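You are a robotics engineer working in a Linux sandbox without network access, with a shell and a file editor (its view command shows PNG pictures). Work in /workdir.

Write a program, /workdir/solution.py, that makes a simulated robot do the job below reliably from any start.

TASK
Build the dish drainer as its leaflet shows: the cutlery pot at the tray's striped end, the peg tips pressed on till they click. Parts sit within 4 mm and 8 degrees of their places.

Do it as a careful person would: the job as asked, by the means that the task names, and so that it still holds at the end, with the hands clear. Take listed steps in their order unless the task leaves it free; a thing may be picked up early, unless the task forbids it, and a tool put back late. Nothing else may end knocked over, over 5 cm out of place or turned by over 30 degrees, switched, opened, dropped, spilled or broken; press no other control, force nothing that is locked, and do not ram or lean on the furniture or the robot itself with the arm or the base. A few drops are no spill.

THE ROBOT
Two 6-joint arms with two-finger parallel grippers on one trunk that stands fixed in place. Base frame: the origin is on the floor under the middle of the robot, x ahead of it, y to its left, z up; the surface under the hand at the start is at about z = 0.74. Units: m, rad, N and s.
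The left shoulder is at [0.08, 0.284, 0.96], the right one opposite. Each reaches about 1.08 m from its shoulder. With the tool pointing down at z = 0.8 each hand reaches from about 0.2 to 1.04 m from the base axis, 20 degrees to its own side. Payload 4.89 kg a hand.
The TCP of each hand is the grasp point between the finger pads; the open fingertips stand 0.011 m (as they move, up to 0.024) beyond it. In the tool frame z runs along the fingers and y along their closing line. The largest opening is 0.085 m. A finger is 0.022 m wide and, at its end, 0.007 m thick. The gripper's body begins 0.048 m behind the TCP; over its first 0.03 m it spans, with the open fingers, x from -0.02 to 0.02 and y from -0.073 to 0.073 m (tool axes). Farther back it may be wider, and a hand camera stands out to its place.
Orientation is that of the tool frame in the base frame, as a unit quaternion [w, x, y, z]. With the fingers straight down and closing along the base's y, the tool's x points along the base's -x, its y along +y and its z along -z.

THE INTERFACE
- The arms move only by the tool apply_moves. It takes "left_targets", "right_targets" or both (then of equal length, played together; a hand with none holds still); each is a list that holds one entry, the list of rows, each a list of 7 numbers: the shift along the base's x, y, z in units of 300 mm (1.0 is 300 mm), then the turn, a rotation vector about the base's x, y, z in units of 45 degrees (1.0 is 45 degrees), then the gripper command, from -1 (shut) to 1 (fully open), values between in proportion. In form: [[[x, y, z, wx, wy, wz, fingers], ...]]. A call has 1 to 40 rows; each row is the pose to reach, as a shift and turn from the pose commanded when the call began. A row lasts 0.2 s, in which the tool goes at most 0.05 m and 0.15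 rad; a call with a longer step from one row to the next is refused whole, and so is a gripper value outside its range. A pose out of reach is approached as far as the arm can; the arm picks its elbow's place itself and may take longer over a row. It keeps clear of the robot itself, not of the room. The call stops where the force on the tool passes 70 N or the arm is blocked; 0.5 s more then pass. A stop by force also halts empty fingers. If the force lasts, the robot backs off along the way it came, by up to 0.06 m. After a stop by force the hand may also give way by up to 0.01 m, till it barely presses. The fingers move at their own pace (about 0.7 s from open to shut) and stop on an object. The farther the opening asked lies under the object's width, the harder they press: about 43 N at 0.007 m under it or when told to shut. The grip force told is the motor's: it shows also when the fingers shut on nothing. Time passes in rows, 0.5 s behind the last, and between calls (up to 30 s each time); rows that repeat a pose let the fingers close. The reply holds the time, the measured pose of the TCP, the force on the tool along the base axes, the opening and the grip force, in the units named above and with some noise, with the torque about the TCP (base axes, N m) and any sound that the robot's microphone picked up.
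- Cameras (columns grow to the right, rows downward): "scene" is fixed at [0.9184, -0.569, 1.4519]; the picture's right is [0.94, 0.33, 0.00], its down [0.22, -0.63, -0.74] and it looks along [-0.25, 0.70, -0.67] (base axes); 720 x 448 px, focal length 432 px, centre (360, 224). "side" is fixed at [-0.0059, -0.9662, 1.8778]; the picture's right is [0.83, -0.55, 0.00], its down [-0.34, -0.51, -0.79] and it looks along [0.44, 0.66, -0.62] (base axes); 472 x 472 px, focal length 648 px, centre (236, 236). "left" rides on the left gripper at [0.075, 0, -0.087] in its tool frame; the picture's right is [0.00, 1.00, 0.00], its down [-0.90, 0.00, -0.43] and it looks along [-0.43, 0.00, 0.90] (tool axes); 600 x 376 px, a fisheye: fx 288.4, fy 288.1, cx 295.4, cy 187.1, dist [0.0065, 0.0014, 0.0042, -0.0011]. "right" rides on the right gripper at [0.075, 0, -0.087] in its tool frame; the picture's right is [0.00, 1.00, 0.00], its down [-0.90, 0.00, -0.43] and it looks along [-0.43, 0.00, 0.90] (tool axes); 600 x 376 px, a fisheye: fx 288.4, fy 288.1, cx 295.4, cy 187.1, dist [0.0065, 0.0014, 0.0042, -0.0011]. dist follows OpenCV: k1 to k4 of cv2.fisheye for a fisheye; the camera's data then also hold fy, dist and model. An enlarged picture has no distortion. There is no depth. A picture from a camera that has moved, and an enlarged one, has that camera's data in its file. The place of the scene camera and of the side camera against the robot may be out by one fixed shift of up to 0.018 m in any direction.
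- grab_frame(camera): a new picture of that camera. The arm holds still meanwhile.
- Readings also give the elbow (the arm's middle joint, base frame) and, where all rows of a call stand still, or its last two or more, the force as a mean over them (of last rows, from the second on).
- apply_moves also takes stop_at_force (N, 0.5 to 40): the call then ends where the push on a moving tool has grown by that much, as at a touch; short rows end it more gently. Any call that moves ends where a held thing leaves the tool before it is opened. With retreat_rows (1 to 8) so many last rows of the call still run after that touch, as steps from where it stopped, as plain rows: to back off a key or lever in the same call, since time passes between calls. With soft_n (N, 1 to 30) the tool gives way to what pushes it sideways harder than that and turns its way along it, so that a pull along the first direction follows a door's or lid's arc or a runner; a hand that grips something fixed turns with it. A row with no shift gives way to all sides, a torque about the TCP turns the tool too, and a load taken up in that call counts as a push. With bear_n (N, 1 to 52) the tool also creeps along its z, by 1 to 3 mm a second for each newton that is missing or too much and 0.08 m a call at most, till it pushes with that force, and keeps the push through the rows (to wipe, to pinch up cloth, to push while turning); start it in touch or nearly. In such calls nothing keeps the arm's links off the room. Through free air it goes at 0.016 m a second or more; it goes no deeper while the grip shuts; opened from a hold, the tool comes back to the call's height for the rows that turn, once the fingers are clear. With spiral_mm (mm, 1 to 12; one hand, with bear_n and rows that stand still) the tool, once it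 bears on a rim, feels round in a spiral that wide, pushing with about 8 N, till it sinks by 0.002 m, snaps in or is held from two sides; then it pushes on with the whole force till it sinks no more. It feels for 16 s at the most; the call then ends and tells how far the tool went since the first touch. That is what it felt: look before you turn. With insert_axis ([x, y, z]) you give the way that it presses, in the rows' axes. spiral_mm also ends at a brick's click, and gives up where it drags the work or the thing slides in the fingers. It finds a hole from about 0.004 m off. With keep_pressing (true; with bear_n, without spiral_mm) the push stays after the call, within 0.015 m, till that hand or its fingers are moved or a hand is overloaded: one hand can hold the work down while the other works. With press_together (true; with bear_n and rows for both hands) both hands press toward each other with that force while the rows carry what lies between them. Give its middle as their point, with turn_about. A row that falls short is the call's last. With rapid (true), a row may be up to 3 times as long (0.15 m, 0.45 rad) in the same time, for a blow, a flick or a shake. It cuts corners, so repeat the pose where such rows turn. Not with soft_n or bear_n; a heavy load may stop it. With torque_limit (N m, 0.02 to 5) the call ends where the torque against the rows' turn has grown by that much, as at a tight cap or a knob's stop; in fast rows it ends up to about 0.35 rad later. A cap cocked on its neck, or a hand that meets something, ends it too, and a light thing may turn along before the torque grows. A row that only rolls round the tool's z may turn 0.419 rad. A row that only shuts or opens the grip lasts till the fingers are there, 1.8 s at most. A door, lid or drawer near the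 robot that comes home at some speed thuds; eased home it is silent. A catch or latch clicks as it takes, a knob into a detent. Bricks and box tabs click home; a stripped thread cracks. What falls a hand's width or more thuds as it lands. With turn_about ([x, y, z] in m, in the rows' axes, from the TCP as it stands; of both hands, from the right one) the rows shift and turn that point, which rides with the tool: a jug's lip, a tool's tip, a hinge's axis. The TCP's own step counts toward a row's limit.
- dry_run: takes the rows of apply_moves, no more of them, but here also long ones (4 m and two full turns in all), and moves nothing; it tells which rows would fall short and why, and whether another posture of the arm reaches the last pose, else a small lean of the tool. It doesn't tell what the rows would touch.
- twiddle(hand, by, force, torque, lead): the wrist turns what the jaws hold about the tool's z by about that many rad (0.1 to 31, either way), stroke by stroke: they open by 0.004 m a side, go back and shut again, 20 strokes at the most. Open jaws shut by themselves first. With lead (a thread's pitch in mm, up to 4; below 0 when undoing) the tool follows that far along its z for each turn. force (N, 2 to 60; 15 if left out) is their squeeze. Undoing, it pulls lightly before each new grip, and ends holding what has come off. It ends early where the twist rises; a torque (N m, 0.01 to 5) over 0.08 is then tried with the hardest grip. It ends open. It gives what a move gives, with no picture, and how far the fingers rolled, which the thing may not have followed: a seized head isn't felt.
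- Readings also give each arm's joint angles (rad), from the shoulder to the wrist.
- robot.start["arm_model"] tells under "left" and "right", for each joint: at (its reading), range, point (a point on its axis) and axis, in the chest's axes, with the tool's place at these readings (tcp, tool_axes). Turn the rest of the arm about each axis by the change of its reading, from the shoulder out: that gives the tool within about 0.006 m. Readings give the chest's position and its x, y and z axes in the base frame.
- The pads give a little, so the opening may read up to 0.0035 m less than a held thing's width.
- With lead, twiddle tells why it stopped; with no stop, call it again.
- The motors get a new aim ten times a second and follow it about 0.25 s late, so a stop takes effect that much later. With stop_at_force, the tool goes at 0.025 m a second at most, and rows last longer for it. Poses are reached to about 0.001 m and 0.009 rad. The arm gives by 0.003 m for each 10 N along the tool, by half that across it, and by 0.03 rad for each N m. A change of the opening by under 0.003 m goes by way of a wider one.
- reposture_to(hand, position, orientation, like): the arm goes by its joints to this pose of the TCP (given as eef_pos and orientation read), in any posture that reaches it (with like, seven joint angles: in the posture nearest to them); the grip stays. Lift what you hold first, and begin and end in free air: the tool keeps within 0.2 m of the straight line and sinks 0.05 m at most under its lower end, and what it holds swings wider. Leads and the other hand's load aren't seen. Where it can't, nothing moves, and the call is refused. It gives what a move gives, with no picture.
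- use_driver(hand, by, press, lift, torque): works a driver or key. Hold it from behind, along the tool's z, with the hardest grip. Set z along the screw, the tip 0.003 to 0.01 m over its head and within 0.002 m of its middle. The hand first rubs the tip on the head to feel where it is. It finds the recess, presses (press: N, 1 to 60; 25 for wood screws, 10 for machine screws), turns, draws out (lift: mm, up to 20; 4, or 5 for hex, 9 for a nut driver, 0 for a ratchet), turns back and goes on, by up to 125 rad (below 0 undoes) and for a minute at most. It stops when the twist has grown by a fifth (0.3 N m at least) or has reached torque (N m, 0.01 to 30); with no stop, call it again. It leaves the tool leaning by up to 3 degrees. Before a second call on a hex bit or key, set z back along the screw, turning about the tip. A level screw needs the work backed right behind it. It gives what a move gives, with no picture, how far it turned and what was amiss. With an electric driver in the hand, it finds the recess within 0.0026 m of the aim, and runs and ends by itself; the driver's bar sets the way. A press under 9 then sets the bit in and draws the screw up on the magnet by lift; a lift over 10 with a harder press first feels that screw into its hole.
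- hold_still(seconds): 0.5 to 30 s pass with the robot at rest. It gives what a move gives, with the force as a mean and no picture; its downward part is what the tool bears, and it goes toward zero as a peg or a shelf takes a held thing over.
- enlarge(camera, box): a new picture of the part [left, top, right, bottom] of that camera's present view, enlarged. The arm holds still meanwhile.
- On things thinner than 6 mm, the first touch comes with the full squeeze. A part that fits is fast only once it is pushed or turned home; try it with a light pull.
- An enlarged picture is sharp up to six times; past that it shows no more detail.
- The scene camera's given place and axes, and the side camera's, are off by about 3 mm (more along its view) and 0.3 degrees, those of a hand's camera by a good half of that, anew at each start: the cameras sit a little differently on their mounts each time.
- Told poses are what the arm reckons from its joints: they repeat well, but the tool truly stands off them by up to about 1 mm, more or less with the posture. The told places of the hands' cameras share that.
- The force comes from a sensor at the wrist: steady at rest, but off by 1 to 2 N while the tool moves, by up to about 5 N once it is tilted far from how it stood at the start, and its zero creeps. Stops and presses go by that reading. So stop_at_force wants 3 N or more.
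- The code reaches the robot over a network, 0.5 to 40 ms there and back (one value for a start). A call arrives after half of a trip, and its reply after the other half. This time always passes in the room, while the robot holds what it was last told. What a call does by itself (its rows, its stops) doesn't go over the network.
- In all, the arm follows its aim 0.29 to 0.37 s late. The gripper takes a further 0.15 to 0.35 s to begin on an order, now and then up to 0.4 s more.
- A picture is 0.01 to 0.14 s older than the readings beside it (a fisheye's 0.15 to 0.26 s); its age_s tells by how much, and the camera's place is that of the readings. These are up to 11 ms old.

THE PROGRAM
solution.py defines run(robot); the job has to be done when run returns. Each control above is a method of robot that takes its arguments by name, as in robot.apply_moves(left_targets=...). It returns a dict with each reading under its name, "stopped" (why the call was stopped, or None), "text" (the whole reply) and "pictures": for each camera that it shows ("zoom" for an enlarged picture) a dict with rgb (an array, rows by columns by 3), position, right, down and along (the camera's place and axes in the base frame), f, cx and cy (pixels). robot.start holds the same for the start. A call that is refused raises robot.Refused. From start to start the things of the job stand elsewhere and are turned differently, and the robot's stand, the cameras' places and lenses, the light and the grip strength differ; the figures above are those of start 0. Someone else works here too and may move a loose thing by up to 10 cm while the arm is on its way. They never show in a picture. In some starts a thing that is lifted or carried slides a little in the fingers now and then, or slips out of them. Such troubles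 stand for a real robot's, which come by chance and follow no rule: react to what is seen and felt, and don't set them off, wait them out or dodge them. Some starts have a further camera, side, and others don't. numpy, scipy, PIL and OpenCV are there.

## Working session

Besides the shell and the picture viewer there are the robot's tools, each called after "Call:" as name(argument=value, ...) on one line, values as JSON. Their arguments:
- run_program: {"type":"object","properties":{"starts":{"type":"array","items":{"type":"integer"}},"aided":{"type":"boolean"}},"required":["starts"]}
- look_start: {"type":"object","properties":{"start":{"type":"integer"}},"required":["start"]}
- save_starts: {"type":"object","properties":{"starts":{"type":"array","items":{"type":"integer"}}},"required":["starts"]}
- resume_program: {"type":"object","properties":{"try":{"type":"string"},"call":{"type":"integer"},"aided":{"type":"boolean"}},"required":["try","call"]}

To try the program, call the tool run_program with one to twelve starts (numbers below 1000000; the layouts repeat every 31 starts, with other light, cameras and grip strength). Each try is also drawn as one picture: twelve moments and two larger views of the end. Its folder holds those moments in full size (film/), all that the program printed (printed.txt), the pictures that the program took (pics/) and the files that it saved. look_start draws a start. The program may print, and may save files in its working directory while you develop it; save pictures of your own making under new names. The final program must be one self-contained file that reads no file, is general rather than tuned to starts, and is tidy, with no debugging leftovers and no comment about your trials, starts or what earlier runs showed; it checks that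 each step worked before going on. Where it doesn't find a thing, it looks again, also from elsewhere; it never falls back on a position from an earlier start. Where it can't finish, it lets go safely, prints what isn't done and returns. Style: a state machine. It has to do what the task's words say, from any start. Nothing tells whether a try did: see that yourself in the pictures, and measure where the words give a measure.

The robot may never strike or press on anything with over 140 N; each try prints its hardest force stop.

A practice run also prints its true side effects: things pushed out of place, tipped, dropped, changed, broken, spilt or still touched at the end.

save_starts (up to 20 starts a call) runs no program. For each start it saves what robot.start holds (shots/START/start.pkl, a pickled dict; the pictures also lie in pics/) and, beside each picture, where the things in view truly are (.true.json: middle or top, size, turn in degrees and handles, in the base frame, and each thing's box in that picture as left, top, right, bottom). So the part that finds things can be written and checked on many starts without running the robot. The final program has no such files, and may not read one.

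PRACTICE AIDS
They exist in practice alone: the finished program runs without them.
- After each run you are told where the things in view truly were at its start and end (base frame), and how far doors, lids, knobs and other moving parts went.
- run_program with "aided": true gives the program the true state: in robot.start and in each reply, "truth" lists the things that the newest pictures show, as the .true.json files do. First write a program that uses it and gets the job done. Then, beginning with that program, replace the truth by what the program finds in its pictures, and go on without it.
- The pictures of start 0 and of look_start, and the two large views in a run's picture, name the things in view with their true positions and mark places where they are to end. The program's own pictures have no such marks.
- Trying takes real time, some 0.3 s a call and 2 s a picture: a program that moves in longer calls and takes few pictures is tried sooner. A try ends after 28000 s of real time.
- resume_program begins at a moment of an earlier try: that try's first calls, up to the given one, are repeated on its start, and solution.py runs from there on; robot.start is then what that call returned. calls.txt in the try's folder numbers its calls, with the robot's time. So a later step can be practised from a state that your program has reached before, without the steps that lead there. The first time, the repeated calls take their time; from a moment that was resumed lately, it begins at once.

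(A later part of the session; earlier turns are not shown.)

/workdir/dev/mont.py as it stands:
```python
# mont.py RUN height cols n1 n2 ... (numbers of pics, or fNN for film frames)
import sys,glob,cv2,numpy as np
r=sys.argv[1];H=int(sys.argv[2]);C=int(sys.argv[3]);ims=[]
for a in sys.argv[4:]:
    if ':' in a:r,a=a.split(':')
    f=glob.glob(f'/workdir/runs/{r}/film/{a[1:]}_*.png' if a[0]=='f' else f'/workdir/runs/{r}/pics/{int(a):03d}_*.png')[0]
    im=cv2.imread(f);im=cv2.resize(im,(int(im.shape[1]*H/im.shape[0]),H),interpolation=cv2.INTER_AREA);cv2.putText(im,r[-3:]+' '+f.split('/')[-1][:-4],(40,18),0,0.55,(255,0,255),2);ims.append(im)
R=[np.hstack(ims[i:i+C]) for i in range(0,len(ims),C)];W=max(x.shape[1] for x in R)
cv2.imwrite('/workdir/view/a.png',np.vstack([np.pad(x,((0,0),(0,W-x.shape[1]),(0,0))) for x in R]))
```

```bash
cd /workdir; cat src/50_room.py
```

```text
# ------------------------------------------------------------------------- the room and the plans

Plan = namedtuple("Plan", "cost hand part grip pick hold goal")
STANDOFF, PINCH, HOVER, EASY_REACH = 50 * MM, 8 * MM, 4 * MM, 0.84
COSTLY = 25
SKEWS = (0, -15, 15, -25, 25, -32, 32)
PITCHES = (0, -10, 10, -20, 20, -30, 30, -38, 38, -45, 45, -52, 52)


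def gap(shape, frame, cloud, enough=0.03):
    """How far a shape in this frame stays from a cloud of points, up to a distance that is enough."""
    local = apply(inv(frame), cloud)
    local = local[(abs(local - shape.centre) < shape.size / 2 + enough).all(1)]
    return min(enough, box_distance(local, shape.boxes).min()) if len(local) else enough


def closing_lines(part, grip):
    """The directions, all about level, along which the fingers can shut on a grip of a part."""
    if grip.axis is None:
        spine = part.frame[:3, 2]
        level = unit(np.cross(spine, Z if abs(spine[2]) < 0.98 else X))
        lines = Rotation.from_rotvec(np.outer(np.arange(24) * 15 * DEG, spine)).apply(level)
        return lines[abs(lines[:, 2]) < 0.2]
    line = rotate(part.frame, grip.axis)
    return [line, -line] if abs(line[2]) < 0.72 else []


def repeats(part, tools):
    """How often a part has been tried from about each of these tool frames."""
    return sum(norm((tools - tried) * (1, 1, 1, 30), axis=(-2, -1)) < 0.45 for tried in part.tried_picks)


def crowding(room):
    """The cost of having only so much room round the hand."""
    return np.inf if room < 1.2 * MM else 4 * ramp(room, 9 * MM, 2 * MM) ** 2 + 5 * ramp(room, 2 * MM, 1.2 * MM)


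class Room:
    """The table, the wall at its left end and the things on it."""

    def __init__(self):
        self.level, self.wall, self.front = 0.74, 0.52, None
        self.bodies, self.lost = [], []

    def group(self, body):
        return [body] + [rider for rider in self.bodies + self.lost if rider.base is body]

    def move(self, body, motion):
        for member in self.group(body):
            member.frame = motion @ member.frame

    def lower_to_table(self, body):
        self.move(body, pose((self.level - body.skin[:, 2].min()) * Z))

    def lose(self, body):
        body.base = None
        for member in self.group(body):
            self.bodies.remove(member)
            self.lost.append(member)

    def regain(self, body, frame):
        self.move(body, frame @ inv(body.frame))
        for member in self.group(body):
            self.lost.remove(member)
            self.bodies.append(member)

    def taken(self, body):
        """Whether a body would reach into one of the known ones."""
        return any(min(other.distance(body.skin).min(), body.distance(other.skin).min()) < -5 * MM
                   for other in self.bodies if other.shape is not LEAFLET)

    def places(self, near=None):
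        """Points all over the table, or only those near a point."""
        places = grid(np.array([self.front + 0.42, self.wall - 0.62, self.level]), 0.42, 0.62, 4 * MM)
        return places if near is None else places[norm((places - near)[:, :2], axis=1) < 0.25]

    def all(self, shape):
        return [body for body in self.bodies if body.shape is shape]

    def cloud(self, *ignored):
        return np.vstack([np.zeros((0, 3)), *(body.skin for body in self.bodies + self.lost if body not in ignored)])

    def relief(self, *ignored):
        """A function that tells the height of the table, or of what stands on it, under points."""
        def cells(points):
            return np.clip(points[..., :2] / MM + (0.5, 800.5), 0, 1599).astype(np.int32)
        heights = np.full((1600, 1600), self.level, np.float32)
        boxes = [box for body in self.bodies if body not in ignored
                 for box in apply(body.frame, body.shape.corners).reshape(-1, 8, 3)]
        for box in sorted(boxes, key=lambda box: box[:, 2].max()):
            cv2.fillConvexPoly(heights, cv2.convexHull(cells(box)), box[:, 2].max())
        return lambda points: heights.T[tuple(np.moveaxis(cells(points), -1, 0))]

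    def leeway(self, body):
        """How far a body may be off from where it was seen."""
        if body.base:
            loosely = body.base.shape is BLOCK or body.shape is DIVIDER
            return IN_SOCKET if loosely else IN_HOLE if body.shape.slender else IN_SEAT
        return ON_TABLE if body.frame[2, 2] > 0.9995 and body.frame[2, 3] < self.level + 2.5 * MM else TUMBLED

    def hand_gap(self, shape, tool, cloud):
        """The room that a hand has at a tool frame and on its way there along the fingers."""
        wall = self.wall - apply(tool, shape.skin)[:, 1].max()
        return min(wall, *(gap(shape, tool @ pose(-back * Z), cloud, 0.01) for back in (0, 0.02, STANDOFF)))

    def reachable(self, hand, shape, tools, lift):
        """Whether a hand gets to each of the tool frames, back from it and up from it."""
        fine = apply(tools, shape.corners)[..., 2].min(1) > self.level + 1 * MM
        for nearby in (tools, tools @ pose(-STANDOFF * Z), shifted(tools, lift * Z)):
            posture = hand.posture(nearby)
            fine &= posture.possible & (posture.leftmost < self.wall)
        return fine

    def picks(self, part, grip, rough, relief):
        """Tool frames for a grip of a part, how each then holds it, and their costs.

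        Rough ones also meet the part askew or off its middle; it squares itself as the fingers shut.
        """
        skews, pitches = np.array(list(itertools.product(SKEWS if rough else [0], PITCHES))).T * DEG
        leans = pose(turn=np.outer(pitches, Y)) @ pose((PINCH - fingertip(grip.width)) * Z)
        tools = centred = squared = np.zeros((0, 4, 4))
        costs = np.zeros(0)
        for line, play in itertools.product(closing_lines(part, grip), (0, 0.5, 1, 1) if rough else [0]):
            down = unit(line * line[2] - Z)
            upright = axes_pose(apply(part.frame, grip.centre), np.cross(line, down), line, down)
            aside, ahead, twist = DICE.uniform(-play, play, (3, len(leans)))
            on_pads = leans @ pose(np.outer(ahead, 6 * MM * X))
            askew = upright @ pose(turn=np.outer(skews, X) + np.outer(twist, 12 * DEG * Z)) @ on_pads
            tools = np.concatenate([tools, askew @ pose(np.outer(aside, 5 * MM * Y))])
            centred, squared = np.concatenate([centred, askew]), np.concatenate([squared, upright @ on_pads])
            costs = np.r_[costs, grip.cost + 20 * abs(skews) + 6 * abs(pitches) + 2 * play]
        fingertips = np.vstack([hand_shape(width).corners for width in (grip.width, grip.opening)])
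        fingertips = apply(tools, fingertips[fingertips[:, 2] > 0])
        rise = np.maximum(0, (relief(fingertips) - fingertips[..., 2]).max(1) + 1.5 * MM)
        costs[rise > 13 * MM] = np.inf
        rise = pose(np.outer(rise, Z)) if len(rise) else np.eye(4)
        pad = np.array([(x, grip.width / 2 - 1.5 * MM, fingertip(grip.width) - back)
                        for x in span(8.5 * MM, 8.5 * MM) for back in (0.5 * MM, PINCH)])
        for side in (-1, 1):
            touches = apply(inv(part.frame) @ rise @ centred, pad * (1, side, 1)) - part.shape.centre
            short = (abs(touches) - part.shape.size / 2).max(2).min(1)
            costs += np.maximum(0, short) / min(0.02 * part.shape.size.min(), 0.5 * MM)
        return rise @ tools, inv(rise @ squared) @ part.frame, costs

    def plan(self, hands, part, goals, rough=False, lift=0.03, limit=COSTLY):
        """The cheapest way for one of the hands to take a part to one of the goal frames, if any."""
        around_pick, around_goal, relief = self.cloud(part), self.cloud(*self.group(part)), self.relief(part)
        bulk = part.shape.skin * (Z if part.shape.round else 1)
        goals, likes = (np.array(column) for column in zip(*itertools.product(goals, part.shape.symmetries)))
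        ends, best = goals @ inv(likes), None
        for (rank, hand), grip in itertools.product(enumerate(hands), part.shape.grips):
            if 3 * rank + grip.cost > limit:
                continue
            shape, shutting = hand_shape(grip.opening), hand_shape(grip.width + 3 * MM)
            picks, holds, costs = self.picks(part, grip, rough, relief)
            costs += 3 * rank + 2.5 * repeats(part, picks) + 0.15 * abs(hand.posture(picks).roll)
            costs[~self.reachable(hand, shape, picks, 0.03)] = np.inf
            for i in np.argsort(costs):
                if costs[i] > limit:
                    break
                cost = costs[i] + crowding(self.hand_gap(shape, picks[i], around_pick))
                if cost > limit or min(gap(shape, picks[i], part.skin), gap(shutting, inv(holds[i]), bulk),
                                       gap(shutting, picks[i], around_pick)) < 0.5 * MM:
                    continue
                places = ends @ inv(holds[i])
                totals = cost + 0.15 * abs(hand.posture(places).roll) + 3 * angle(places[:, :3, 2], -Z)
                totals[~self.reachable(hand, shutting, places, lift)] = np.inf
                for k in np.argsort(totals):
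                    if totals[k] > limit:
                        break
                    total = totals[k] + crowding(self.hand_gap(shape, places[k], around_goal))
                    if total < limit:
                        best = Plan(total, hand, part, grip, picks[i], holds[i] @ likes[k], goals[k])
                        limit = total - 0.1
        return best

    def on_free_spot(self, part, hand, rests):
        """The frames in which a part is just over a free spot, in one of these ways and at any heading."""
        turns = pose(self.free_spot(part, hand) + HOVER * Z, np.outer(np.arange(12) * 30 * DEG, Z))
        return np.concatenate([turns @ part.shape.set_down(rest) for rest in rests])

    def relay(self, hands, part, seat, easy):
        """A plan to lay a part down, upright for choice, so that it goes easily to its seat from there."""
        now, best, limit = part.frame, None, COSTLY
        for rest in part.shape.safe_rests:
            handy, onward = [], 3.5 if rest is part.shape.rests[0] else easy - 0.5
            for goal in self.on_free_spot(part, hands[0], [rest]) if limit > 2 else []:
                part.frame = shifted(goal, -HOVER * Z)
                if self.plan(hands, part, seat.goals, lift=seat.entry + 0.03, limit=onward):
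                    handy.append(goal)
            part.frame = now
            plan = handy and self.plan(hands, part, handy, rough=True, limit=limit)
            if plan:
                best, limit = plan, plan.cost - 9
        return best

    def turn_over(self, hands, part):
        """A plan to lay a part down in the open, as nearly upright as it can be in one go."""
        for rest in sorted(part.shape.safe_rests + part.shape.brinks, key=lambda rest: -rest[2, 2]):
            goals = [goal for goal in self.on_free_spot(part, hands[0], [rest]) if gap(part.shape, goal, part.skin) > 0
                     or all(norm(turn_between(part.frame @ like, goal)) > 50 * DEG for like in part.shape.symmetries)]
            plan = goals and self.plan(hands, part, goals, rough=True)
            if plan:
                return plan
        return None

    def drag(self, hand, part):
        """A plan to slide or topple a hemmed-in divider into the open, under the shut fingers."""
        cloud, relief, shape = self.cloud(part), self.relief(part), hand_shape(0)
        now, heights = gap(part.shape, part.frame, cloud), part.skin[:, 2]
        if part.shape is not DIVIDER or part.base or now > 0.015:
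            return None

        def gain(way):
            points = apply(way, part.centre + 0.8 * (part.skin - part.centre))
            buried = np.maximum(0, relief(points) - points[..., 2] - 2 * MM).mean(1)
            return (gap(part.shape, way[-1] @ part.frame, cloud) - now - 0.1 * norm(way[-1, :3, 3])
                    - 30 * (buried.max() - buried[0]) + DICE.uniform(0, 2 * MM * len(part.tried_picks)))

        ways = [pose(np.outer(np.linspace(0, 1, 12), shift)) for shift in grid(np.zeros(3), 0.14, 0.14, 0.01)]
        gains = [gain(way) for way in ways]
        flat = abs(part.frame[2, 1]) > 0.8
        top = part.centre + 2 * MM * Z if flat else part.skin[heights > heights.max() - 5 * MM].mean(0)
        touches = [pose(top, heading * Z) @ downward(0 * Z, pitch * DEG) @ pose(-fingertip(0) * Z)
                   for pitch in (0, 15, -15, 30, -30) for heading in sorted(span(np.pi, 15 * DEG), key=abs)]
        touches = [tool for tool in touches if not repeats(part, tool) and self.hand_gap(shape, tool, cloud) > 2 * MM]
        for way in (ways[i] for i in np.argsort(gains)[::-1] if gains[i] > 3 * MM):
            for tool in touches:
                if (self.reachable(hand, shape, way @ tool, 0.03).all()
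                        and all(self.hand_gap(shape, step, cloud) > 2 * MM for step in way @ tool)):
                    return Plan(0, hand, part, Grip(None, None, 0, 0, 0), tool, None, way[-1] @ part.frame)
        return None

    def can_place(self, hand, goal, lift):
        """Whether a hand can bring its load, as it holds it, to a goal frame."""
        shape, tool = hand_shape(round(min(hand.width + FINGER_ROOM * MM, WIDE_OPEN), 3)), goal @ inv(hand.hold)
        posture = hand.posture(shifted(tool, np.outer([0, lift], Z)), spare=0)
        return posture.possible.all() and self.hand_gap(shape, tool, self.cloud(hand.load)) > -2 * MM

    def unloading(self, hand):
        """A frame on a free spot in which a hand can put down its load as it holds it."""
        part = hand.load
        goals = self.on_free_spot(part, hand, part.shape.safe_rests)
        goals = goals[self.reachable(hand, hand.shape, goals @ inv(hand.hold), 0.03)]
        as_it_hangs = self.on_free_spot(part, hand, [part.frame])[0]
        return min(goals, key=lambda goal: norm(turn_between(part.frame, goal)), default=as_it_hangs)

    def clearance(self, hand):
        """A function that tells how much room a hand and its load have at a tool frame."""
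        cloud, moving, corners = self.cloud(hand.load), hand.bodies, hand.corners
        return lambda tool: min(apply(tool, corners)[:, 2].min() - self.level,
                                *(gap(body.shape, tool @ body.frame, cloud) for body in moving))

    def route(self, hand, goal):
        """The lowest free way for a hand and its load: up, across and down to the goal."""
        start, sweep, room_at, corners = hand.tool, hand.sweep(goal), self.clearance(hand), hand.corners

        def drawn_in(tools):
            tools = tools.copy()
            from_ends = np.minimum(*(norm(tools[:, :3, 3] - end[:3, 3], axis=1) for end in (start, goal)))
            for _ in range(3):
                posture = hand.posture(tools)
                leftmost = np.maximum(posture.leftmost, apply(tools, corners)[..., 1].max(1))
                tools[:, 1, 3] -= np.maximum(0, leftmost + 0.02 - self.wall) * ramp(from_ends, 0.01, 0.12)
                tools[:, :3, 3] -= posture.outward * np.maximum(0, posture.stretch - FULL_STRETCH)[:, None]
            return tools

        at_start, at_goal = (min(room_at(end), 5 * MM) - 2 * MM for end in (start, goal))
        for level in sweep[:, 2, 3].min() + np.arange(0, 0.4, 0.015):
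            across = sweep.copy()
            across[:, 2, 3] = np.maximum(across[:, 2, 3], level)
            up, across, down = (drawn_in(leg) for leg in (in_steps([start, across[0]], 0.03), across,
                                                          in_steps([across[-1], across[-1], goal], 0.03)))
            if (all(room_at(tool) > 0.02 for tool in in_steps([across[0], *across], 0.022))
                    and all(room_at(tool) > at_start for tool in up) and all(room_at(tool) > at_goal for tool in down)):
                return [*up, *across, *down]
        raise Setback("the %s hand has no free way" % hand.name)

    def viewpoint(self, hand, tool, points):
        """The free tool frame near this one, and not under it, that shows most of the points."""
        offsets = np.array(list(itertools.product(span(0.08, 0.02), span(0.08, 0.02), np.arange(0, 0.13, 0.015))))
        tools, room_at = shifted(tool, offsets), self.clearance(hand)
        posture = hand.posture(tools)
        merit = np.array([hand.sees(frame, points).mean() for frame in tools]) - norm(offsets * (2, 2, 1), axis=1)
        if hand.load and hand.load.shape.round:
            foot = apply(hand.hold, 6 * MM * np.array([X, Y, -X, -Y]))
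            behind = foot + unit(foot - hand.mount[:3, 3])
            for body in self.bodies:
                if body.base and body.shape.colour == hand.load.shape.colour:
                    merit -= [0.2 * body.hides(apply(frame, behind), apply(frame, hand.mount[:3, 3]), 2 * MM).mean()
                              for frame in tools]
        for i in np.argsort(-merit):
            if posture.possible[i] and posture.leftmost[i] < self.wall and room_at(tools[i]) > 8 * MM:
                return tools[i]
        return tool

    def lookout(self, hand, point, offset, marks):
        """The free tool frame that faces a point from near this offset from it, and shows the marks."""
        wanted = np.r_[point[:2], self.level] + offset
        places = grid(wanted, 0.42, 0.42, 0.03)
        places = places[np.argsort(norm(places - wanted, axis=1))]
        tools = downward(places, np.clip(np.arctan2(point[0] - places[:, 0], offset[2]) - 0.2, 0, 0.7))
        posture, room_at = hand.posture(tools), self.clearance(hand)

        def cost(tool):
            hidden = np.any([body.hides(marks, apply(tool, hand.mount[:3, 3]), 0) for body in self.bodies], 0)
            return norm(tool[:3, 3] - wanted) + 0.25 * np.sum(hidden | ~hand.sees(tool, marks)) / max(len(marks), 1)

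        tools = tools[posture.possible & (posture.leftmost < self.wall - 0.02)]
        free = list(itertools.islice((tool for tool in tools if room_at(tool) > 0.025), 100))
        if not free:
            raise Setback("the %s hand finds no place to look from" % hand.name)
        return min(free, key=cost)

    def free_spot(self, part, hand):
        """A place on the table, handy for a hand, where a part can lie turned any way."""
        cloud, radius = self.cloud(part)[::3, :2], norm(part.shape.size) / 2
        spots = np.array([(x, y, self.level) for x in np.arange(self.front + 0.08, 0.9, 0.02)
                          for y in np.arange(-0.26, self.wall - 0.19, 0.02)])
        space = np.array([norm(cloud - spot[:2], axis=1).min() for spot in spots]) - radius
        far = np.maximum(0, norm((spots - SHOULDER * (1, hand.side, 1))[:, :2], axis=1) - 0.75)
        return spots[np.argmin(far + 0.1 * norm(spots - part.centre, axis=1) - 3 * np.minimum(space, 0.04))]

    def tray_shift(self, tray, places, hemmed_in):
        """The free shift of the tray that best brings each hand's places within its easy reach.

        As far as that reach allows, it also makes room beside parts that are hemmed in.
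        """
        cloud = self.cloud(*self.group(tray), *hemmed_in)
        shifts = np.array([(x, y, 0) for x in np.arange(-0.36, 0.041, 0.02) for y in span(0.2, 0.01)])
        costs = 0.15 * norm(shifts, axis=1) + 0.015 * (norm(shifts, axis=1) > MM)
        for hand in {hand for hand, _ in places}:
            points = np.array([place for worker, place in places if worker is hand])
            reach = norm((points + shifts[:, None] - SHOULDER * (1, hand.side, 1))[..., :2], axis=2)
            costs += np.maximum(0, reach.max(1) - EASY_REACH)
        for part in hemmed_in:
            def apart(share):
                middles = apply(inv(tray.frame), part.centre - share * shifts)
                return (abs(middles) - TRAY.size / 2)[:, :2].max(1)
            costs -= 0.7 * np.minimum(apart(1), 0.14)
            costs[(apart(0) < 0) | (apart(0.1) < apart(0))] = np.inf
        corners, now = apply(tray.frame, TRAY.corners), gap(TRAY, tray.frame, cloud) - 1 * MM
        for shift in shifts[np.argsort(costs)[:np.isfinite(costs).sum()]]:
            if norm(shift) < MM:
                break
            way = in_steps([tray.frame, shifted(tray.frame, shift)], 0.015)
            if (corners[:, 0].min() + shift[0] > self.front + 0.01 and gap(TRAY, way[-1], cloud) > min(now, 0.028)
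                    and all(gap(TRAY, frame, cloud) > min(now, 0.015) for frame in way)):
                return shift
        return None
```

```bash
cd /workdir/dev; python mont.py 022_start122 300 4 77 90 102 104 109 110 118 119 124 136 143 144 155 167 207 209
```

```text
(no output)
```

View /workdir/view/a.png

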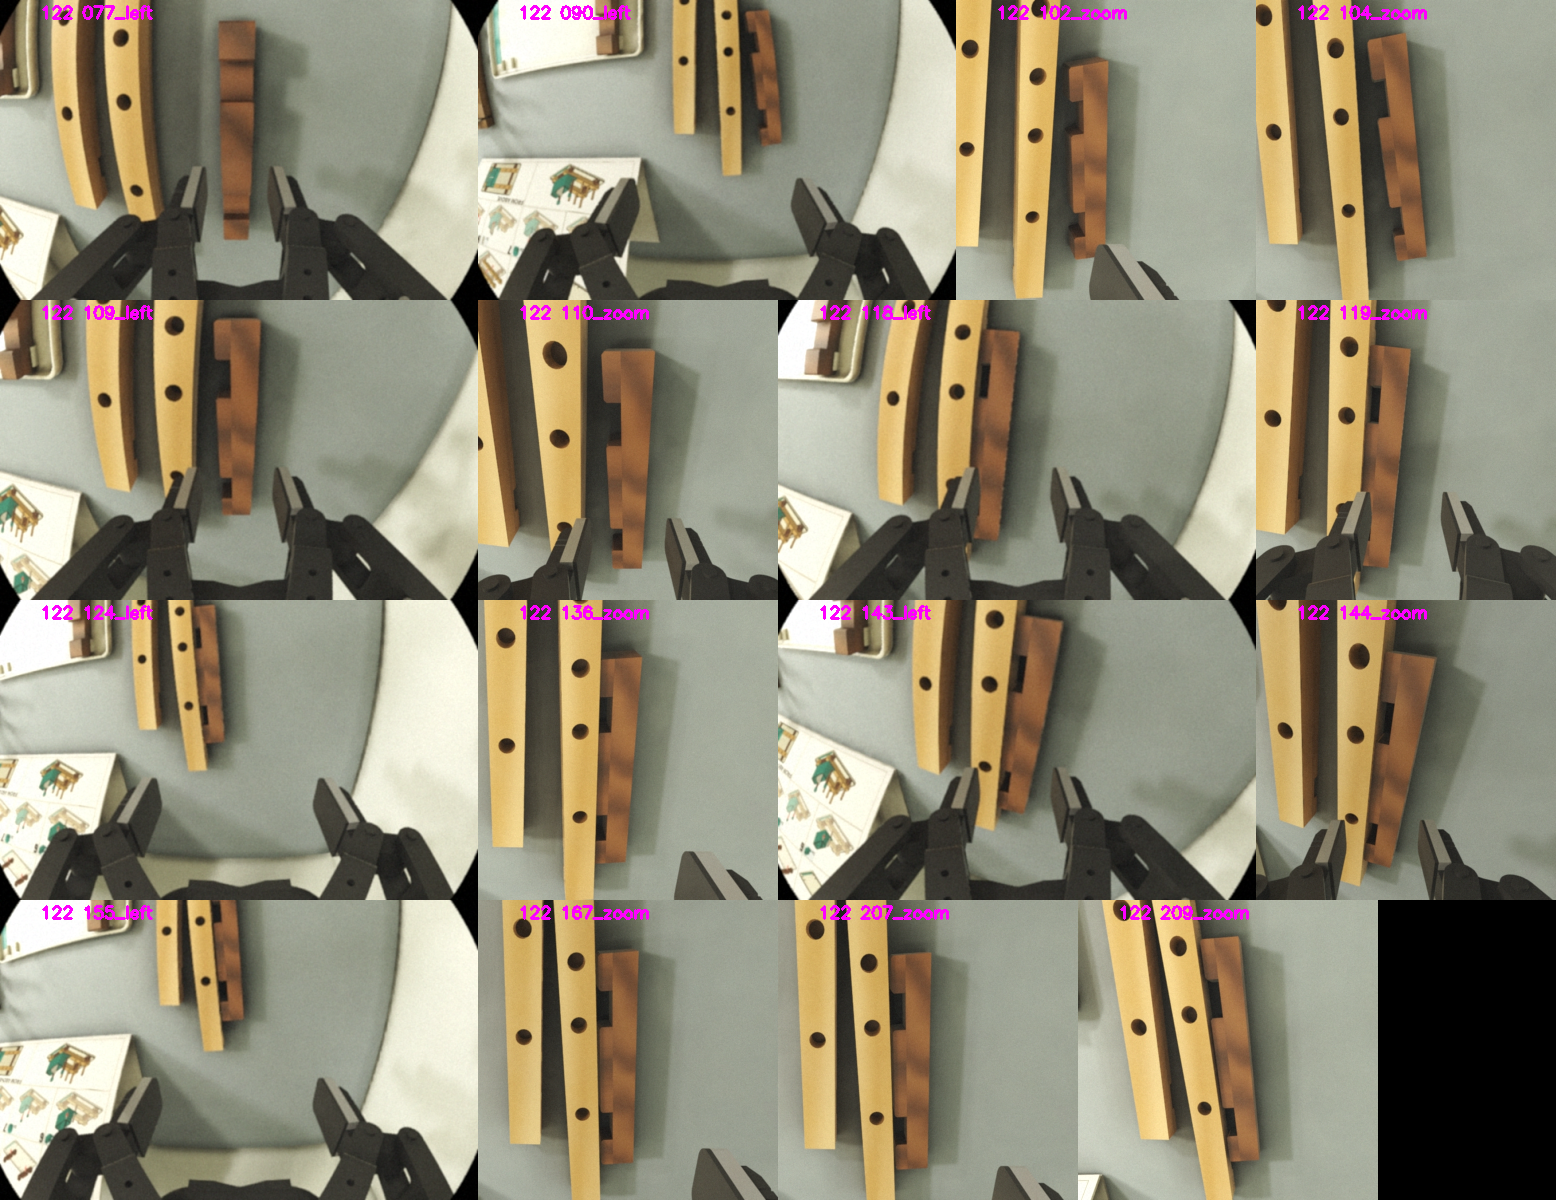

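```bash
cd /workdir; sed -n 1,236p src/20_shapes.py | grep -v "^$" | sed -n 1,200p
```

```text
# ------------------------------------------------------------------------------------- the kit
Grip = namedtuple("Grip", "centre axis width opening cost")
FINGER_ROOM = 13
class Shape:
    """The edges, the bulk and the grips of a kind of part. It is drawn in mm and kept in m.
    A row of edges holds a point, the edge's direction, the normals of its two faces, the signed
    radius of a rounded edge, and whether the edge shows also inside the part's outline.
    """
    def __init__(self, name, colour=None, round_=False):
        self.name, self.colour, self.round = name, colour, round_
        self.edges = np.zeros((0, 14))
        self.boxes = np.zeros((0, 2, 3))
        self.skin = np.zeros((0, 3))
        self.coloured = np.zeros((0, 3))
        self.grips = []
        self.flips = [np.eye(4)]
        self.rests = [np.eye(4)]
        self.brinks = []
    @cached_property
    def centre(self):
        return (self.skin.min(0) + self.skin.max(0)) / 2
    @cached_property
    def size(self):
        return np.ptp(self.skin, axis=0)
    @cached_property
    def slender(self):
        return self.size[2] > 3 * self.size[:2].min()
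    @cached_property
    def safe_rests(self):
        return self.rests[1:2] if self.slender else self.rests
    @cached_property
    def fine_skin(self):
        return np.vstack([box_points(box, 2.5 * MM) for box in self.boxes])
    @cached_property
    def corners(self):
        return np.vstack([box_points(box, 1.0) for box in self.boxes])
    @cached_property
    def symmetries(self):
        spins = pose(turn=np.outer(np.arange(24 if self.round else 1) * 15 * DEG, Z))
        return [flip @ spin for flip in self.flips for spin in spins]
    def add(self, points, along, face_a, face_b, radius=0, crease=True):
        rows = np.zeros((len(points), 14))
        rows[:, 0:3], rows[:, 3:6], rows[:, 6:9], rows[:, 9:12] = points * MM, along, face_a, face_b
        rows[:, 12], rows[:, 13] = radius * MM, crease
        self.edges = np.vstack([self.edges, rows])
        if radius > 0:
            self.add(points, along, face_a, face_b, -radius, crease)
    def line(self, start, end, face_a, face_b, step, **style):
        start, way = np.array(start, float), np.subtract(end, start)
        n = int(round(norm(way) / step))
        self.add(start + np.outer((np.arange(n) + 0.5) / max(n, 1), way), unit(way), face_a, face_b, **style)
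    def ring(self, centre, half_x, half_y, corner, faces, step, **style):
        """A level rounded rectangle; its faces' normals rise from outward by these degrees."""
        for quarter, signs in enumerate([(1, 1), (-1, 1), (-1, -1), (1, -1)]):
            def normals(out):
                return [np.cos(rise * DEG) * out + np.sin(rise * DEG) * Z for rise in faces]
            hub = np.array([(half_x - corner) * signs[0], (half_y - corner) * signs[1], 0])
            n = int(round(corner * np.pi / 2 / step))
            turns = (quarter + (np.arange(n) + 0.5) / max(n, 1)) * np.pi / 2
            out = np.column_stack([np.cos(turns), np.sin(turns), 0 * turns])
            self.add(centre + hub + corner * out, np.cross(Z, out), *normals(out), **style)
            out = [X, Y, -X, -Y][quarter]
            along, end = np.cross(Z, out), centre + hub + corner * out
            self.line(end - 2 * (hub @ along) * along, end, *normals(out), step, **style)
    def prism(self, profile, near, far, step):
        """An anticlockwise outline in x and z, drawn out along y from near to far."""
        corners = np.array([(x, 0, z) for x, z in profile], float)
        sides = np.cross(Y, unit(np.roll(corners, -1, 0) - corners))
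        for i, corner in enumerate(corners):
            for y, cap in ((near, -Y), (far, Y)):
                self.line(corners[i - 1] + y * Y, corner + y * Y, sides[i - 1], cap, step)
            self.line(corner + near * Y, corner + far * Y, sides[i - 1], sides[i], step / 2,
                      crease=sides[i - 1] @ sides[i] < 0.8 and sides[i - 1, 2] * sides[i, 2] < 0.5)
    def box(self, xs, ys, zs):
        box = np.sort(np.array([xs, ys, zs], float).T, axis=0) * MM
        self.boxes = np.concatenate([self.boxes, box[None]])
        self.skin = np.vstack([self.skin, box_points(box, 11 * MM)])
    def paint(self, xs, ys, zs):
        self.coloured = np.vstack([self.coloured, np.array(list(itertools.product(xs, ys, zs))) * MM])
    def grip(self, centre, axis, width, cost=0.0):
        """Fingers may shut here along the axis; on a round part, along any line across it."""
        self.grips.append(Grip(np.array(centre) * MM, axis, width * MM, min(width + FINGER_ROOM, 85) * MM, cost))
    def flip(self, axis):
        return turned(np.eye(4), np.pi * axis, self.centre)
    def same_when_flipped(self, axis):
        self.flips.append(self.flip(axis))
    def may_lie(self, *quarter_turns):
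        self.rests += [self.set_down(pose(turn=turn * np.pi / 2)) for turn in quarter_turns]
    def rolls_over(self, axis, *degrees):
        """Set on an edge at these angles from upright, the part falls onto its next face."""
        self.brinks += [pose(turn=side * roll * DEG * axis) for roll in degrees for side in (-1, 1)]
    def fallen(self, frame):
        """The frame in which the part comes to lie when it is let go on its lowest edge."""
        up = max((rotate(frame @ like, rest[2, :3]) for rest in self.rests for like in self.symmetries), key=Z.dot)
        corners = apply(frame, self.corners)
        return turned(frame, unit(np.cross(up, Z)) * angle(up, Z), corners[corners[:, 2].argmin()])
    def set_down(self, frame):
        """The frame, shifted so that the part's middle is over the origin and its foot at z = 0."""
        middle = apply(frame, self.centre)
        return shifted(frame, [-middle[0], -middle[1], -apply(frame, self.skin)[:, 2].min()])
TRAY_FLOOR, RAIL_HEIGHT, HOLE_DEPTH = 4, 26, 16
BEARER_AT, RAIL_AT, LONG_HOLE, SHORT_HOLES = 105, 50, 45, (-30, -75, -120)
POT_HOLE, POT_FLOOR, TIP_DEPTH = -47, 6, 11
def tray_shape():
    s = Shape("tray", "teal")
    s.ring((134, 0, TRAY_FLOOR + 0.3), 8, 70, 0, (90, 90), 4)
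    s.edges = s.edges[s.edges[:, 0] < 141 * MM]
    s.ring((0, 0, 12.5), 148.5, 93.5, 10.5, (90, 0), 6, radius=1.5)
    s.ring((0, 0, 6), 144, 89, 6, (0, -90), 6, radius=6)
    s.box((-144, 144), (-89, 89), (0, TRAY_FLOOR))
    for side in (-1, 1):
        s.box((147 * side, 150 * side), (-85, 85), (5, 13))
        s.box((-140, 140), (92 * side, 95 * side), (5, 13))
        s.grip((148.5 * side, 0, 15), X, 4)
        s.grip((0, 93.5 * side, 15), Y, 4)
    s.paint([134], [0, -28, 28, -14, 14, -62, 62], [TRAY_FLOOR])
    return s
def bearer_shape():
    s = Shape("bearer", "dark")
    notch = [(14.9, 28), (13.4, 26.5), (13.4, 18), (-13.4, 18), (-13.4, 26.5), (-14.9, 28)]
    notches = [(at + x, z) for at in (RAIL_AT, -RAIL_AT) for x, z in notch]
    s.prism([(-89, 0), (89, 0), (89, 26.5), (87.5, 28), *notches, (-87.5, 28), (-89, 26.5)], -11, 11, 5)
    s.box((-89, 89), (-11, 11), (0, 18))
    for xs in ((-89, -63.4), (-36.6, 36.6), (63.4, 89)):
        s.box(xs, (-11, 11), (0, 27.5))
    s.paint([0, -82, 82, -50, 50, -25, 25], [0, -5, 5], [13])
    for x in (0, -20, 20):
        s.grip((x, 0, 19), Y, 22, abs(x) / 25)
    for z, cost in ((27.5, 1.5), (30.5, 1.7), (32, 2)):
        s.grip((0, 0, z), X, 73.2, cost)
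    s.grip((0, 0, 1), Y, 22, 3)
    for side in (-1, 1):
        s.grip((0, 10 * side, 14), Z, 28, 3)
    s.same_when_flipped(Z)
    s.may_lie(X, 2 * X)
    s.rolls_over(X, 135)
    return s
def rail_shape():
    s = Shape("rail", "light")
    notch = [(-12.9, 0), (-11.4, 1.5), (-11.4, 6), (11.4, 6), (11.4, 1.5), (12.9, 0)]
    notches = [(at + x, z) for at in (-BEARER_AT, BEARER_AT) for x, z in notch]
    s.prism([(-140, 0), *notches, (140, 0), (140, RAIL_HEIGHT), (-140, RAIL_HEIGHT)], -13, 13, 6)
    for x in (LONG_HOLE, *SHORT_HOLES):
        s.ring((x, 0, RAIL_HEIGHT), 6.2, 6.2, 6.2, (90, 90), 1.6)
    s.box((-140, 140), (-13, 13), (6, RAIL_HEIGHT))
    for xs in ((-140, -117), (-93, 93), (117, 140)):
        s.box(xs, (-13, 13), (0, 8))
    s.paint([0, -134, 134, -98, 98, -52, 70], [0, -6, 6], [18])
    for x in (0, -15, 15):
        s.grip((x, 0, 15), Y, 26, abs(x) / 10)
    s.grip((0, 0, 0), Y, 26, 3)
    for side in (-1, 1):
        s.grip((0, 13 * side, 13), Z, 26, 3)
    s.may_lie(X, -X, 2 * X)
    s.rolls_over(X, 36, 126)
    return s
def peg_shape(name, colour, length):
    s = Shape(name, colour, round_=True)
    for z, r, faces in ((0, 4.5, (-90, -45)), (1.5, 6, (-45, 0)), (length - 1.5, 6, (0, 45)), (length, 4.5, (45, 90))):
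        s.ring((0, 0, z), r, r, r, faces, 1.2, crease=r < 6)
    s.line((0, 0, 2), (0, 0, length - 2), 0 * Z, 0 * Z, 2.5, radius=6)
    s.box((-6, 6), (-6, 6), (0, length))
    s.paint([0], [0], length * np.array([0.5, 0.07, 0.93, 0.2, 0.8, 0.35, 0.65]))
    for z, cost in ((12, 0), (length - 12, 0), (25, 1), (length - 25, 1), (length / 2, 3)):
        s.grip((0, 0, z), None, 12, cost)
    s.same_when_flipped(X)
    s.may_lie(Y)
    return s
def pot_shape():
    s = Shape("pot", "teal")
    s.prism([(-62, 0), (-29, 0), (-29, POT_FLOOR), (-62, POT_FLOOR)], -62, 62, 7)
    s.edges = s.edges[s.edges[:, 0] < -30 * MM]
    s.ring((0, 0, 85), 29, 62, 8, (90, 0), 4, crease=False)
    s.ring((0, 0, 85), 26, 59, 5, (90, 180), 4, crease=False)
    s.line((29, -54, 0), (29, 54, 0), X, -Z, 5)
    for side in (-1, 1):
        s.ring((POT_HOLE, RAIL_AT * side, POT_FLOOR), 7, 7, 7, (90, 90), 1.6)
        for x in (-12, 0, 12):
            s.ring((x, 32 * side, POT_FLOOR + 0.3), 2, 15, 0, (90, 90), 4)
        for end in (-1, 1):
            s.line((21 * end, 54 * side, 8), (21 * end, 54 * side, 80), end * X, side * Y, 5, radius=8)
        s.box((26 * side, 29 * side), (-57, 57), (0, 84))
        s.box((-24, 24), (59 * side, 62 * side), (0, 84))
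        for end in (-1, 1):
            s.box((19 * side, 26 * side), (2.6 * end, 5 * end), (POT_FLOOR, 78))
    s.box((-62, 26), (-62, 62), (0, POT_FLOOR))
    s.paint([0, -20, 20], [0, -52, 52], [45, 78])
    s.paint([-48], [-28, 0, 28], [3])
    s.grip((0, 0, 71), X, 58)
    for side in (-1, 1):
        s.grip((0, 46 * side, 42), X, 58, 4)
        s.grip((0, 60.5 * side, 74), Y, 3, 5)
        s.grip((27.5 * side, 22 * side, 74), X, 3, 5)
    s.grip((-48, 0, 3), Z, POT_FLOOR, 4)
    s.may_lie(X, -X, Y, -Y * 1.24, 2 * X)
    s.rolls_over(X, 40)
    s.rolls_over(Y, 38)
    return s
```

```bash
cd /workdir; for d in runs/01[4689]_start* runs/02[0-2]_start*; do grep -h "Setback" $d/printed.txt | uniq | sed "s|^|$(basename $d) |" ; done | cut -c1-100; ls runs | cut -c1-3 | uniq -c | tr '\n' ' '; cat src/90_debug.py; ls dev
```

```text
019_start77 Setback in check: the tray is not where it should be.
019_start83 Setback in approach: the tip is not where it should be.
020_start89 Setback in approach: the rail is not where it should be.
020_start90 Setback in carry: the rail has slipped out of the fingers.
020_start91 Setback in grasp: the fingers did not get the rail.
020_start91 Setback in approach: the rail is not where it should be.
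020_start91 Setback in insert: the rail stopped +40 mm from its seat.
020_start91 Setback in approach: the peg block is not where it should be.
020_start91 Setback in confirm: the peg block does not show.
020_start96 Setback in survey: the rail does not show.
020_start97 Setback in grasp: the fingers did not get the tip.
020_start97 Setback in approach: the tip is not where it should be.
020_start97 Setback in carry: the tray is not where it should be.
020_start98 Setback in draw_tray: the fingers did not get the tray.
020_start98 Setback in approach: the tray is not where it should be.
021_start102 Setback in approach: the tray is not where it should be.
021_start105 Setback in approach: the tip is not where it should be.
021_start107 Setback in approach: the rail is not where it should be.
021_start108 Setback in carry: the tip does not show in the hand.
021_start111 Setback in carry: the bearer has slipped out of the fingers.
022_start112 Setback in survey: the rail does not show.
022_start112 Setback in approach: the peg block is not where it should be.
022_start116 Setback in check: the rail is not where it should be.
022_start120 Setback in approach: the rail is not where it should be.
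022_start121 Setback in grasp: the rail has slipped out of the fingers.
022_start122 Setback in carry: the bearer has slipped out of the fingers.
022_start122 Setback in grasp: the fingers did not get the bearer.
022_start122 Setback in approach: the bearer is not where it should be.
022_start122 Setback in grasp: the fingers did not get the bearer.
022_start122 Setback in choose: no hand can get at the bearer.
022_start123 Setback in survey: the peg block does not show.
022_start123 Setback in approach: the rail is not where it should be.
      1 003       1 004       1 005       2 006       1 007       6 008      12 009      12 010      10 011      12 012      12 013      12 014      12 015      12 016      12 017      12 018      12 019      12 020      12 021      12 022 # ======================================================================== DEBUG (dev builds only)
import sys, pickle, time, traceback, builtins, warnings; warnings.filterwarnings("ignore", "Gimbal")
np.set_printoptions(precision=1, suppress=True, linewidth=200)
_LOG = open("log.txt", "w"); _N = [0]; _J = []; _OUT = []
def log(*a): builtins.print(*a, file=_LOG, flush=True)
def print(*a): log("PRINT", *a); _OUT.append(" ".join(map(str, a))[:110])
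def _show(f): return "%s r%s" % (f[:3, 3] * 1000, Rotation.from_matrix(f[:3, :3]).as_euler("ZYX") / DEG)
def _overlay(view, bodies, others):
    im = view.lens["rgb"][:, :, ::-1].copy()
    p, a, c = visible_edges(view, bodies, others)
    if len(p):
        o, s = nearby_edges(view, p, a, c, 1 * MM); ok = ((abs(o) < 0.25 * MM + view.pixel_size(p)[:, None]) & (s > 0.4)).any(1)
        for u, v, k in zip(*view.pixels(p), ok): cv2.circle(im, (int(u * 16), int(v * 16)), 12, (255, 0, 0) if k else (0, 0, 255), -1, cv2.LINE_AA, 4)
    return im
def _pack(bs): return [(b.shape.name, b.frame.copy()) for b in bs]
_vi = View.__init__
def _view_init(self, picture, frame, covers=()):
    _vi(self, picture, frame, covers); _N[0] += 1; self.n = _N[0]
    pickle.dump(({k: (cv2.imencode(".png", v)[1] if k == "rgb" else v) for k, v in picture.items()}, frame, [np.float32(c) for c in covers]), open("v%03d.pkl" % self.n, "wb"))
View.__init__ = _view_init
_track = track; _T = []
def track(room, views, bodies, loose, *a, **k):
    r = _track(room, views, bodies, loose, *a, **k); b = bodies[0]
    _T.append(([v.n for v in views], _pack(bodies), _pack([o for o in room.bodies if o not in bodies]), loose, a, r and tuple(r), _J[0].robot.truth))
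    pickle.dump(_T, open("tracks.pkl", "wb"))
    log("   track#%d v%d %s(%d)" % (len(_T) - 1, views[-1].n, b.shape.name, len(bodies)), r and "share %.2f n%d d%s t%s -> %s" % (r.share, r.seen, (b.moved(r.motion).centre - b.centre) * 1000, turn_between(np.eye(4), r.motion) / DEG, _show(r.motion @ b.frame)))
    return r
_sightings = sightings; _S = []
def sightings(room, views, body, frames, loose):
    t = time.time(); r = _sightings(room, views, body, frames, loose)
    _S.append(([v.n for v in views], _pack(room.group(body)), _pack(room.bodies), (room.level, room.wall, room.front), len(views), loose is TUMBLED, r, _J[0].robot.truth)); pickle.dump(_S, open("sightings.pkl", "wb"))
    log("   find#%d v%d" % (len(_S) - 1, views[-1].n), body.shape.name, len(r), r and _show(r[0]), "%.1fs" % (time.time() - t)); return r
_gone = gone
def gone(room, views, body):
    vs = [view for view in views if norm(body.centre - view.eye) < 0.42]; whole = sum(len(outline(body, view.eye)[0]) for view in vs)
    f = fit(vs, [body], room.leeway(body), room.bodies, reaches=(5 * MM, 3 * MM, 2 * MM)); r = _gone(room, views, body)
    if r or len(views) > 1 or (f.seen > 0.5 * whole and f.share < 0.7): log("   gone v%d" % views[-1].n, body.shape.name, r, "%.2f %d/%d" % (f.share, f.seen, whole))
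    return r
_best_fit = best_fit
def best_fit(views, bodies, starts, loose, others=(), **k):
    r = _best_fit(views, bodies, starts, loose, others, **k); who = sys._getframe(1).f_code.co_name
    if who in ("confirm", "locate_load"):
        _T.append(([v.n for v in views], _pack(bodies), _pack([o for o in others if o not in bodies]), loose, (), tuple(r), _J[0].robot.truth)); pickle.dump(_T, open("tracks.pkl", "wb"))
        log("   %s#%d v%d %s starts %d share %.2f n%d" % (who, len(_T) - 1, views[-1].n, bodies[0].shape.name, len(starts), r.share, r.seen), _show(r.motion @ bodies[0].frame))
    if who == "calibrate": log("   calibrate %.2f" % r.share, _show(r.motion))
    return r
class _Robot:
    def __init__(s, r): s.r = r; s.start = r.start; s.Refused = r.Refused; s.n = 0; s.truth = None; s.t = {}
    def __getattr__(s, name):
        def call(**k):
            t = time.time(); o = getattr(s.r, name)(**k); s.n += 1; s.t[name] = s.t.get(name, 0) + time.time() - t
            if name != "apply_moves": s.truth = o.get("truth")
            if name == "apply_moves":
                h = "left" if "left_targets" in k else "right"
                extra = [l for l in o["text"].split("\n") if not l.startswith(("left_", "right_", "chest", "time", "left joints", "right joints"))]
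                log("     c%d t%.0f %s n%d" % (s.n, o["time"], h[0], len(k[h + "_targets"][0])), " ".join("%s=%s" % (a[:6], b) for a, b in k.items() if "targets" not in a and "axis" not in a), np.array(o[h + "_eef_pos"]) * 1000, "F", np.array(o[h + "_ft_force"]), "w%.1f g%.0f" % (o[h + "_grip_width"] * 1000, o[h + "_gripper_force"]), *[e[:200] for e in extra])
            return o
        return call
def _wrap(name):
    f = getattr(Job, name)
    def g(self):
        log(name.upper(), self.part.shape.name if self.part and name != "choose" else ""); t = time.time()
        r = f(self)
        if FORCE and (self.searches > 4 or (name == "choose" and self.seat.shape is SHORT_PEG)) and name not in ("withdraw", "report"): return self.withdraw
        if name == "choose" and r == self.approach:
            p = self.plan; log("   plan %s %s cost %.1f grip %s tilt %.0f %s %.1fs goal %s" % (self.part.shape.name, p.hand.name, p.cost, p.grip.width and p.grip.centre * 1000, angle(p.pick[:3, 2], -Z) / DEG, self.errand.__name__, time.time() - t, _show(p.goal)))
        if name == "survey": log("   room", self.room.level, self.room.wall, self.room.front, *[_show(b.frame) for b in self.room.all(LEAFLET)])
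        if name in ("check",): log("   OFF", _show(inv(self.seat.frame) @ self.part.frame))
        return r
    g.__name__ = name; setattr(Job, name, g)
_names = list(Job.__dict__)
for _n in _names[_names.index("get_ready"):]:
    if not _n.startswith("_"): _wrap(_n)
FORCE = {}
_play = Hand.play; _D = {}; _rng = []
def _forced(self, tools, **k):
    n = self.load.shape.name if self.load else None
    if n in FORCE and not k:
        if not _rng: _rng.append(np.random.default_rng(int(abs(sum(self.robot.start["left_eef_pos"])) * 1e5) + int(self.lens["rgb"].mean() * 1000)))
        if n not in _D: _D[n] = int(_rng[0].integers(5, 30)) if _rng[0].random() < (FORCE[n] or [0]).pop(0) else 10 ** 9
        if _D[n] < len(tools):
            i = _D.pop(n); w = 2 * min(self.width + 0.012, 0.085) / WIDE_OPEN - 1; tools = [*tools[:i + 3], *[tools[min(i + 2, len(tools) - 1)]] * 2]
            rows = [np.r_[(t - self.tool)[:3, 3] / 0.3, turn_between(self.tool, t) / (45 * DEG), -1 if a < i else w].tolist() for a, t in enumerate(tools)]
            self.note(self.robot.apply_moves(**{self.name + "_targets": [rows]})); print("FORCED", n, i)
            return _play(self, [self.tool] * 5)
        _D[n] -= len(tools) - 3
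    return _play(self, tools, **k)
Hand.play = _forced
def run(robot):
    t = time.time(); j = Job(_Robot(robot)); _J.append(j)
    try: j.run()
    except Exception: log(traceback.format_exc()); _OUT.append(traceback.format_exc()[-500:])
    builtins.print("\n".join([o[11:80] if o.startswith("Setback") else o[:50] for o in dict.fromkeys(_OUT) if "is built" not in o and "slipped" not in o][:7])); builtins.print("seated", sum(bool(s.part) for s in j.seats), "calls", j.robot.n, "%.0fs" % (time.time() - t), {k[:4]: round(v) for k, v in j.robot.t.items()})
ba.pkl
ba.py
bak
base0.py
bench.py
bias.py
cands.py
chk.py
common.py
dims.py
drops.py
e1.py
ed.py
end019.txt
end022.txt
endcheck.py
ends.py
ev
kin0.py
layouts.py
lf.py
lf2.py
lf91.py
lfall.py
lfall.sh
lfgeo.py
lfmoved.py
lg
lib.py
mask.py
mont.py
moved.py
refind.py
replan.py
resurvey.py
room_0.pkl
room_1.pkl
room_10.pkl
room_11.pkl
room_12.pkl
room_13.pkl
room_14.pkl
room_15.pkl
room_16.pkl
room_17.pkl
room_18.pkl
room_19.pkl
room_2.pkl
room_20.pkl
room_21.pkl
room_22.pkl
room_23.pkl
room_24.pkl
room_25.pkl
room_26.pkl
room_27.pkl
room_28.pkl
room_29.pkl
room_3.pkl
room_30.pkl
room_4.pkl
room_5.pkl
room_6.pkl
room_7.pkl
room_8.pkl
room_9.pkl
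s78.py
s96.py
sim.py
st.py
stand.py
surv2.py
t1.py
t68.py
tools_sum.py
tr.py
vw.py
walls.pkl
```

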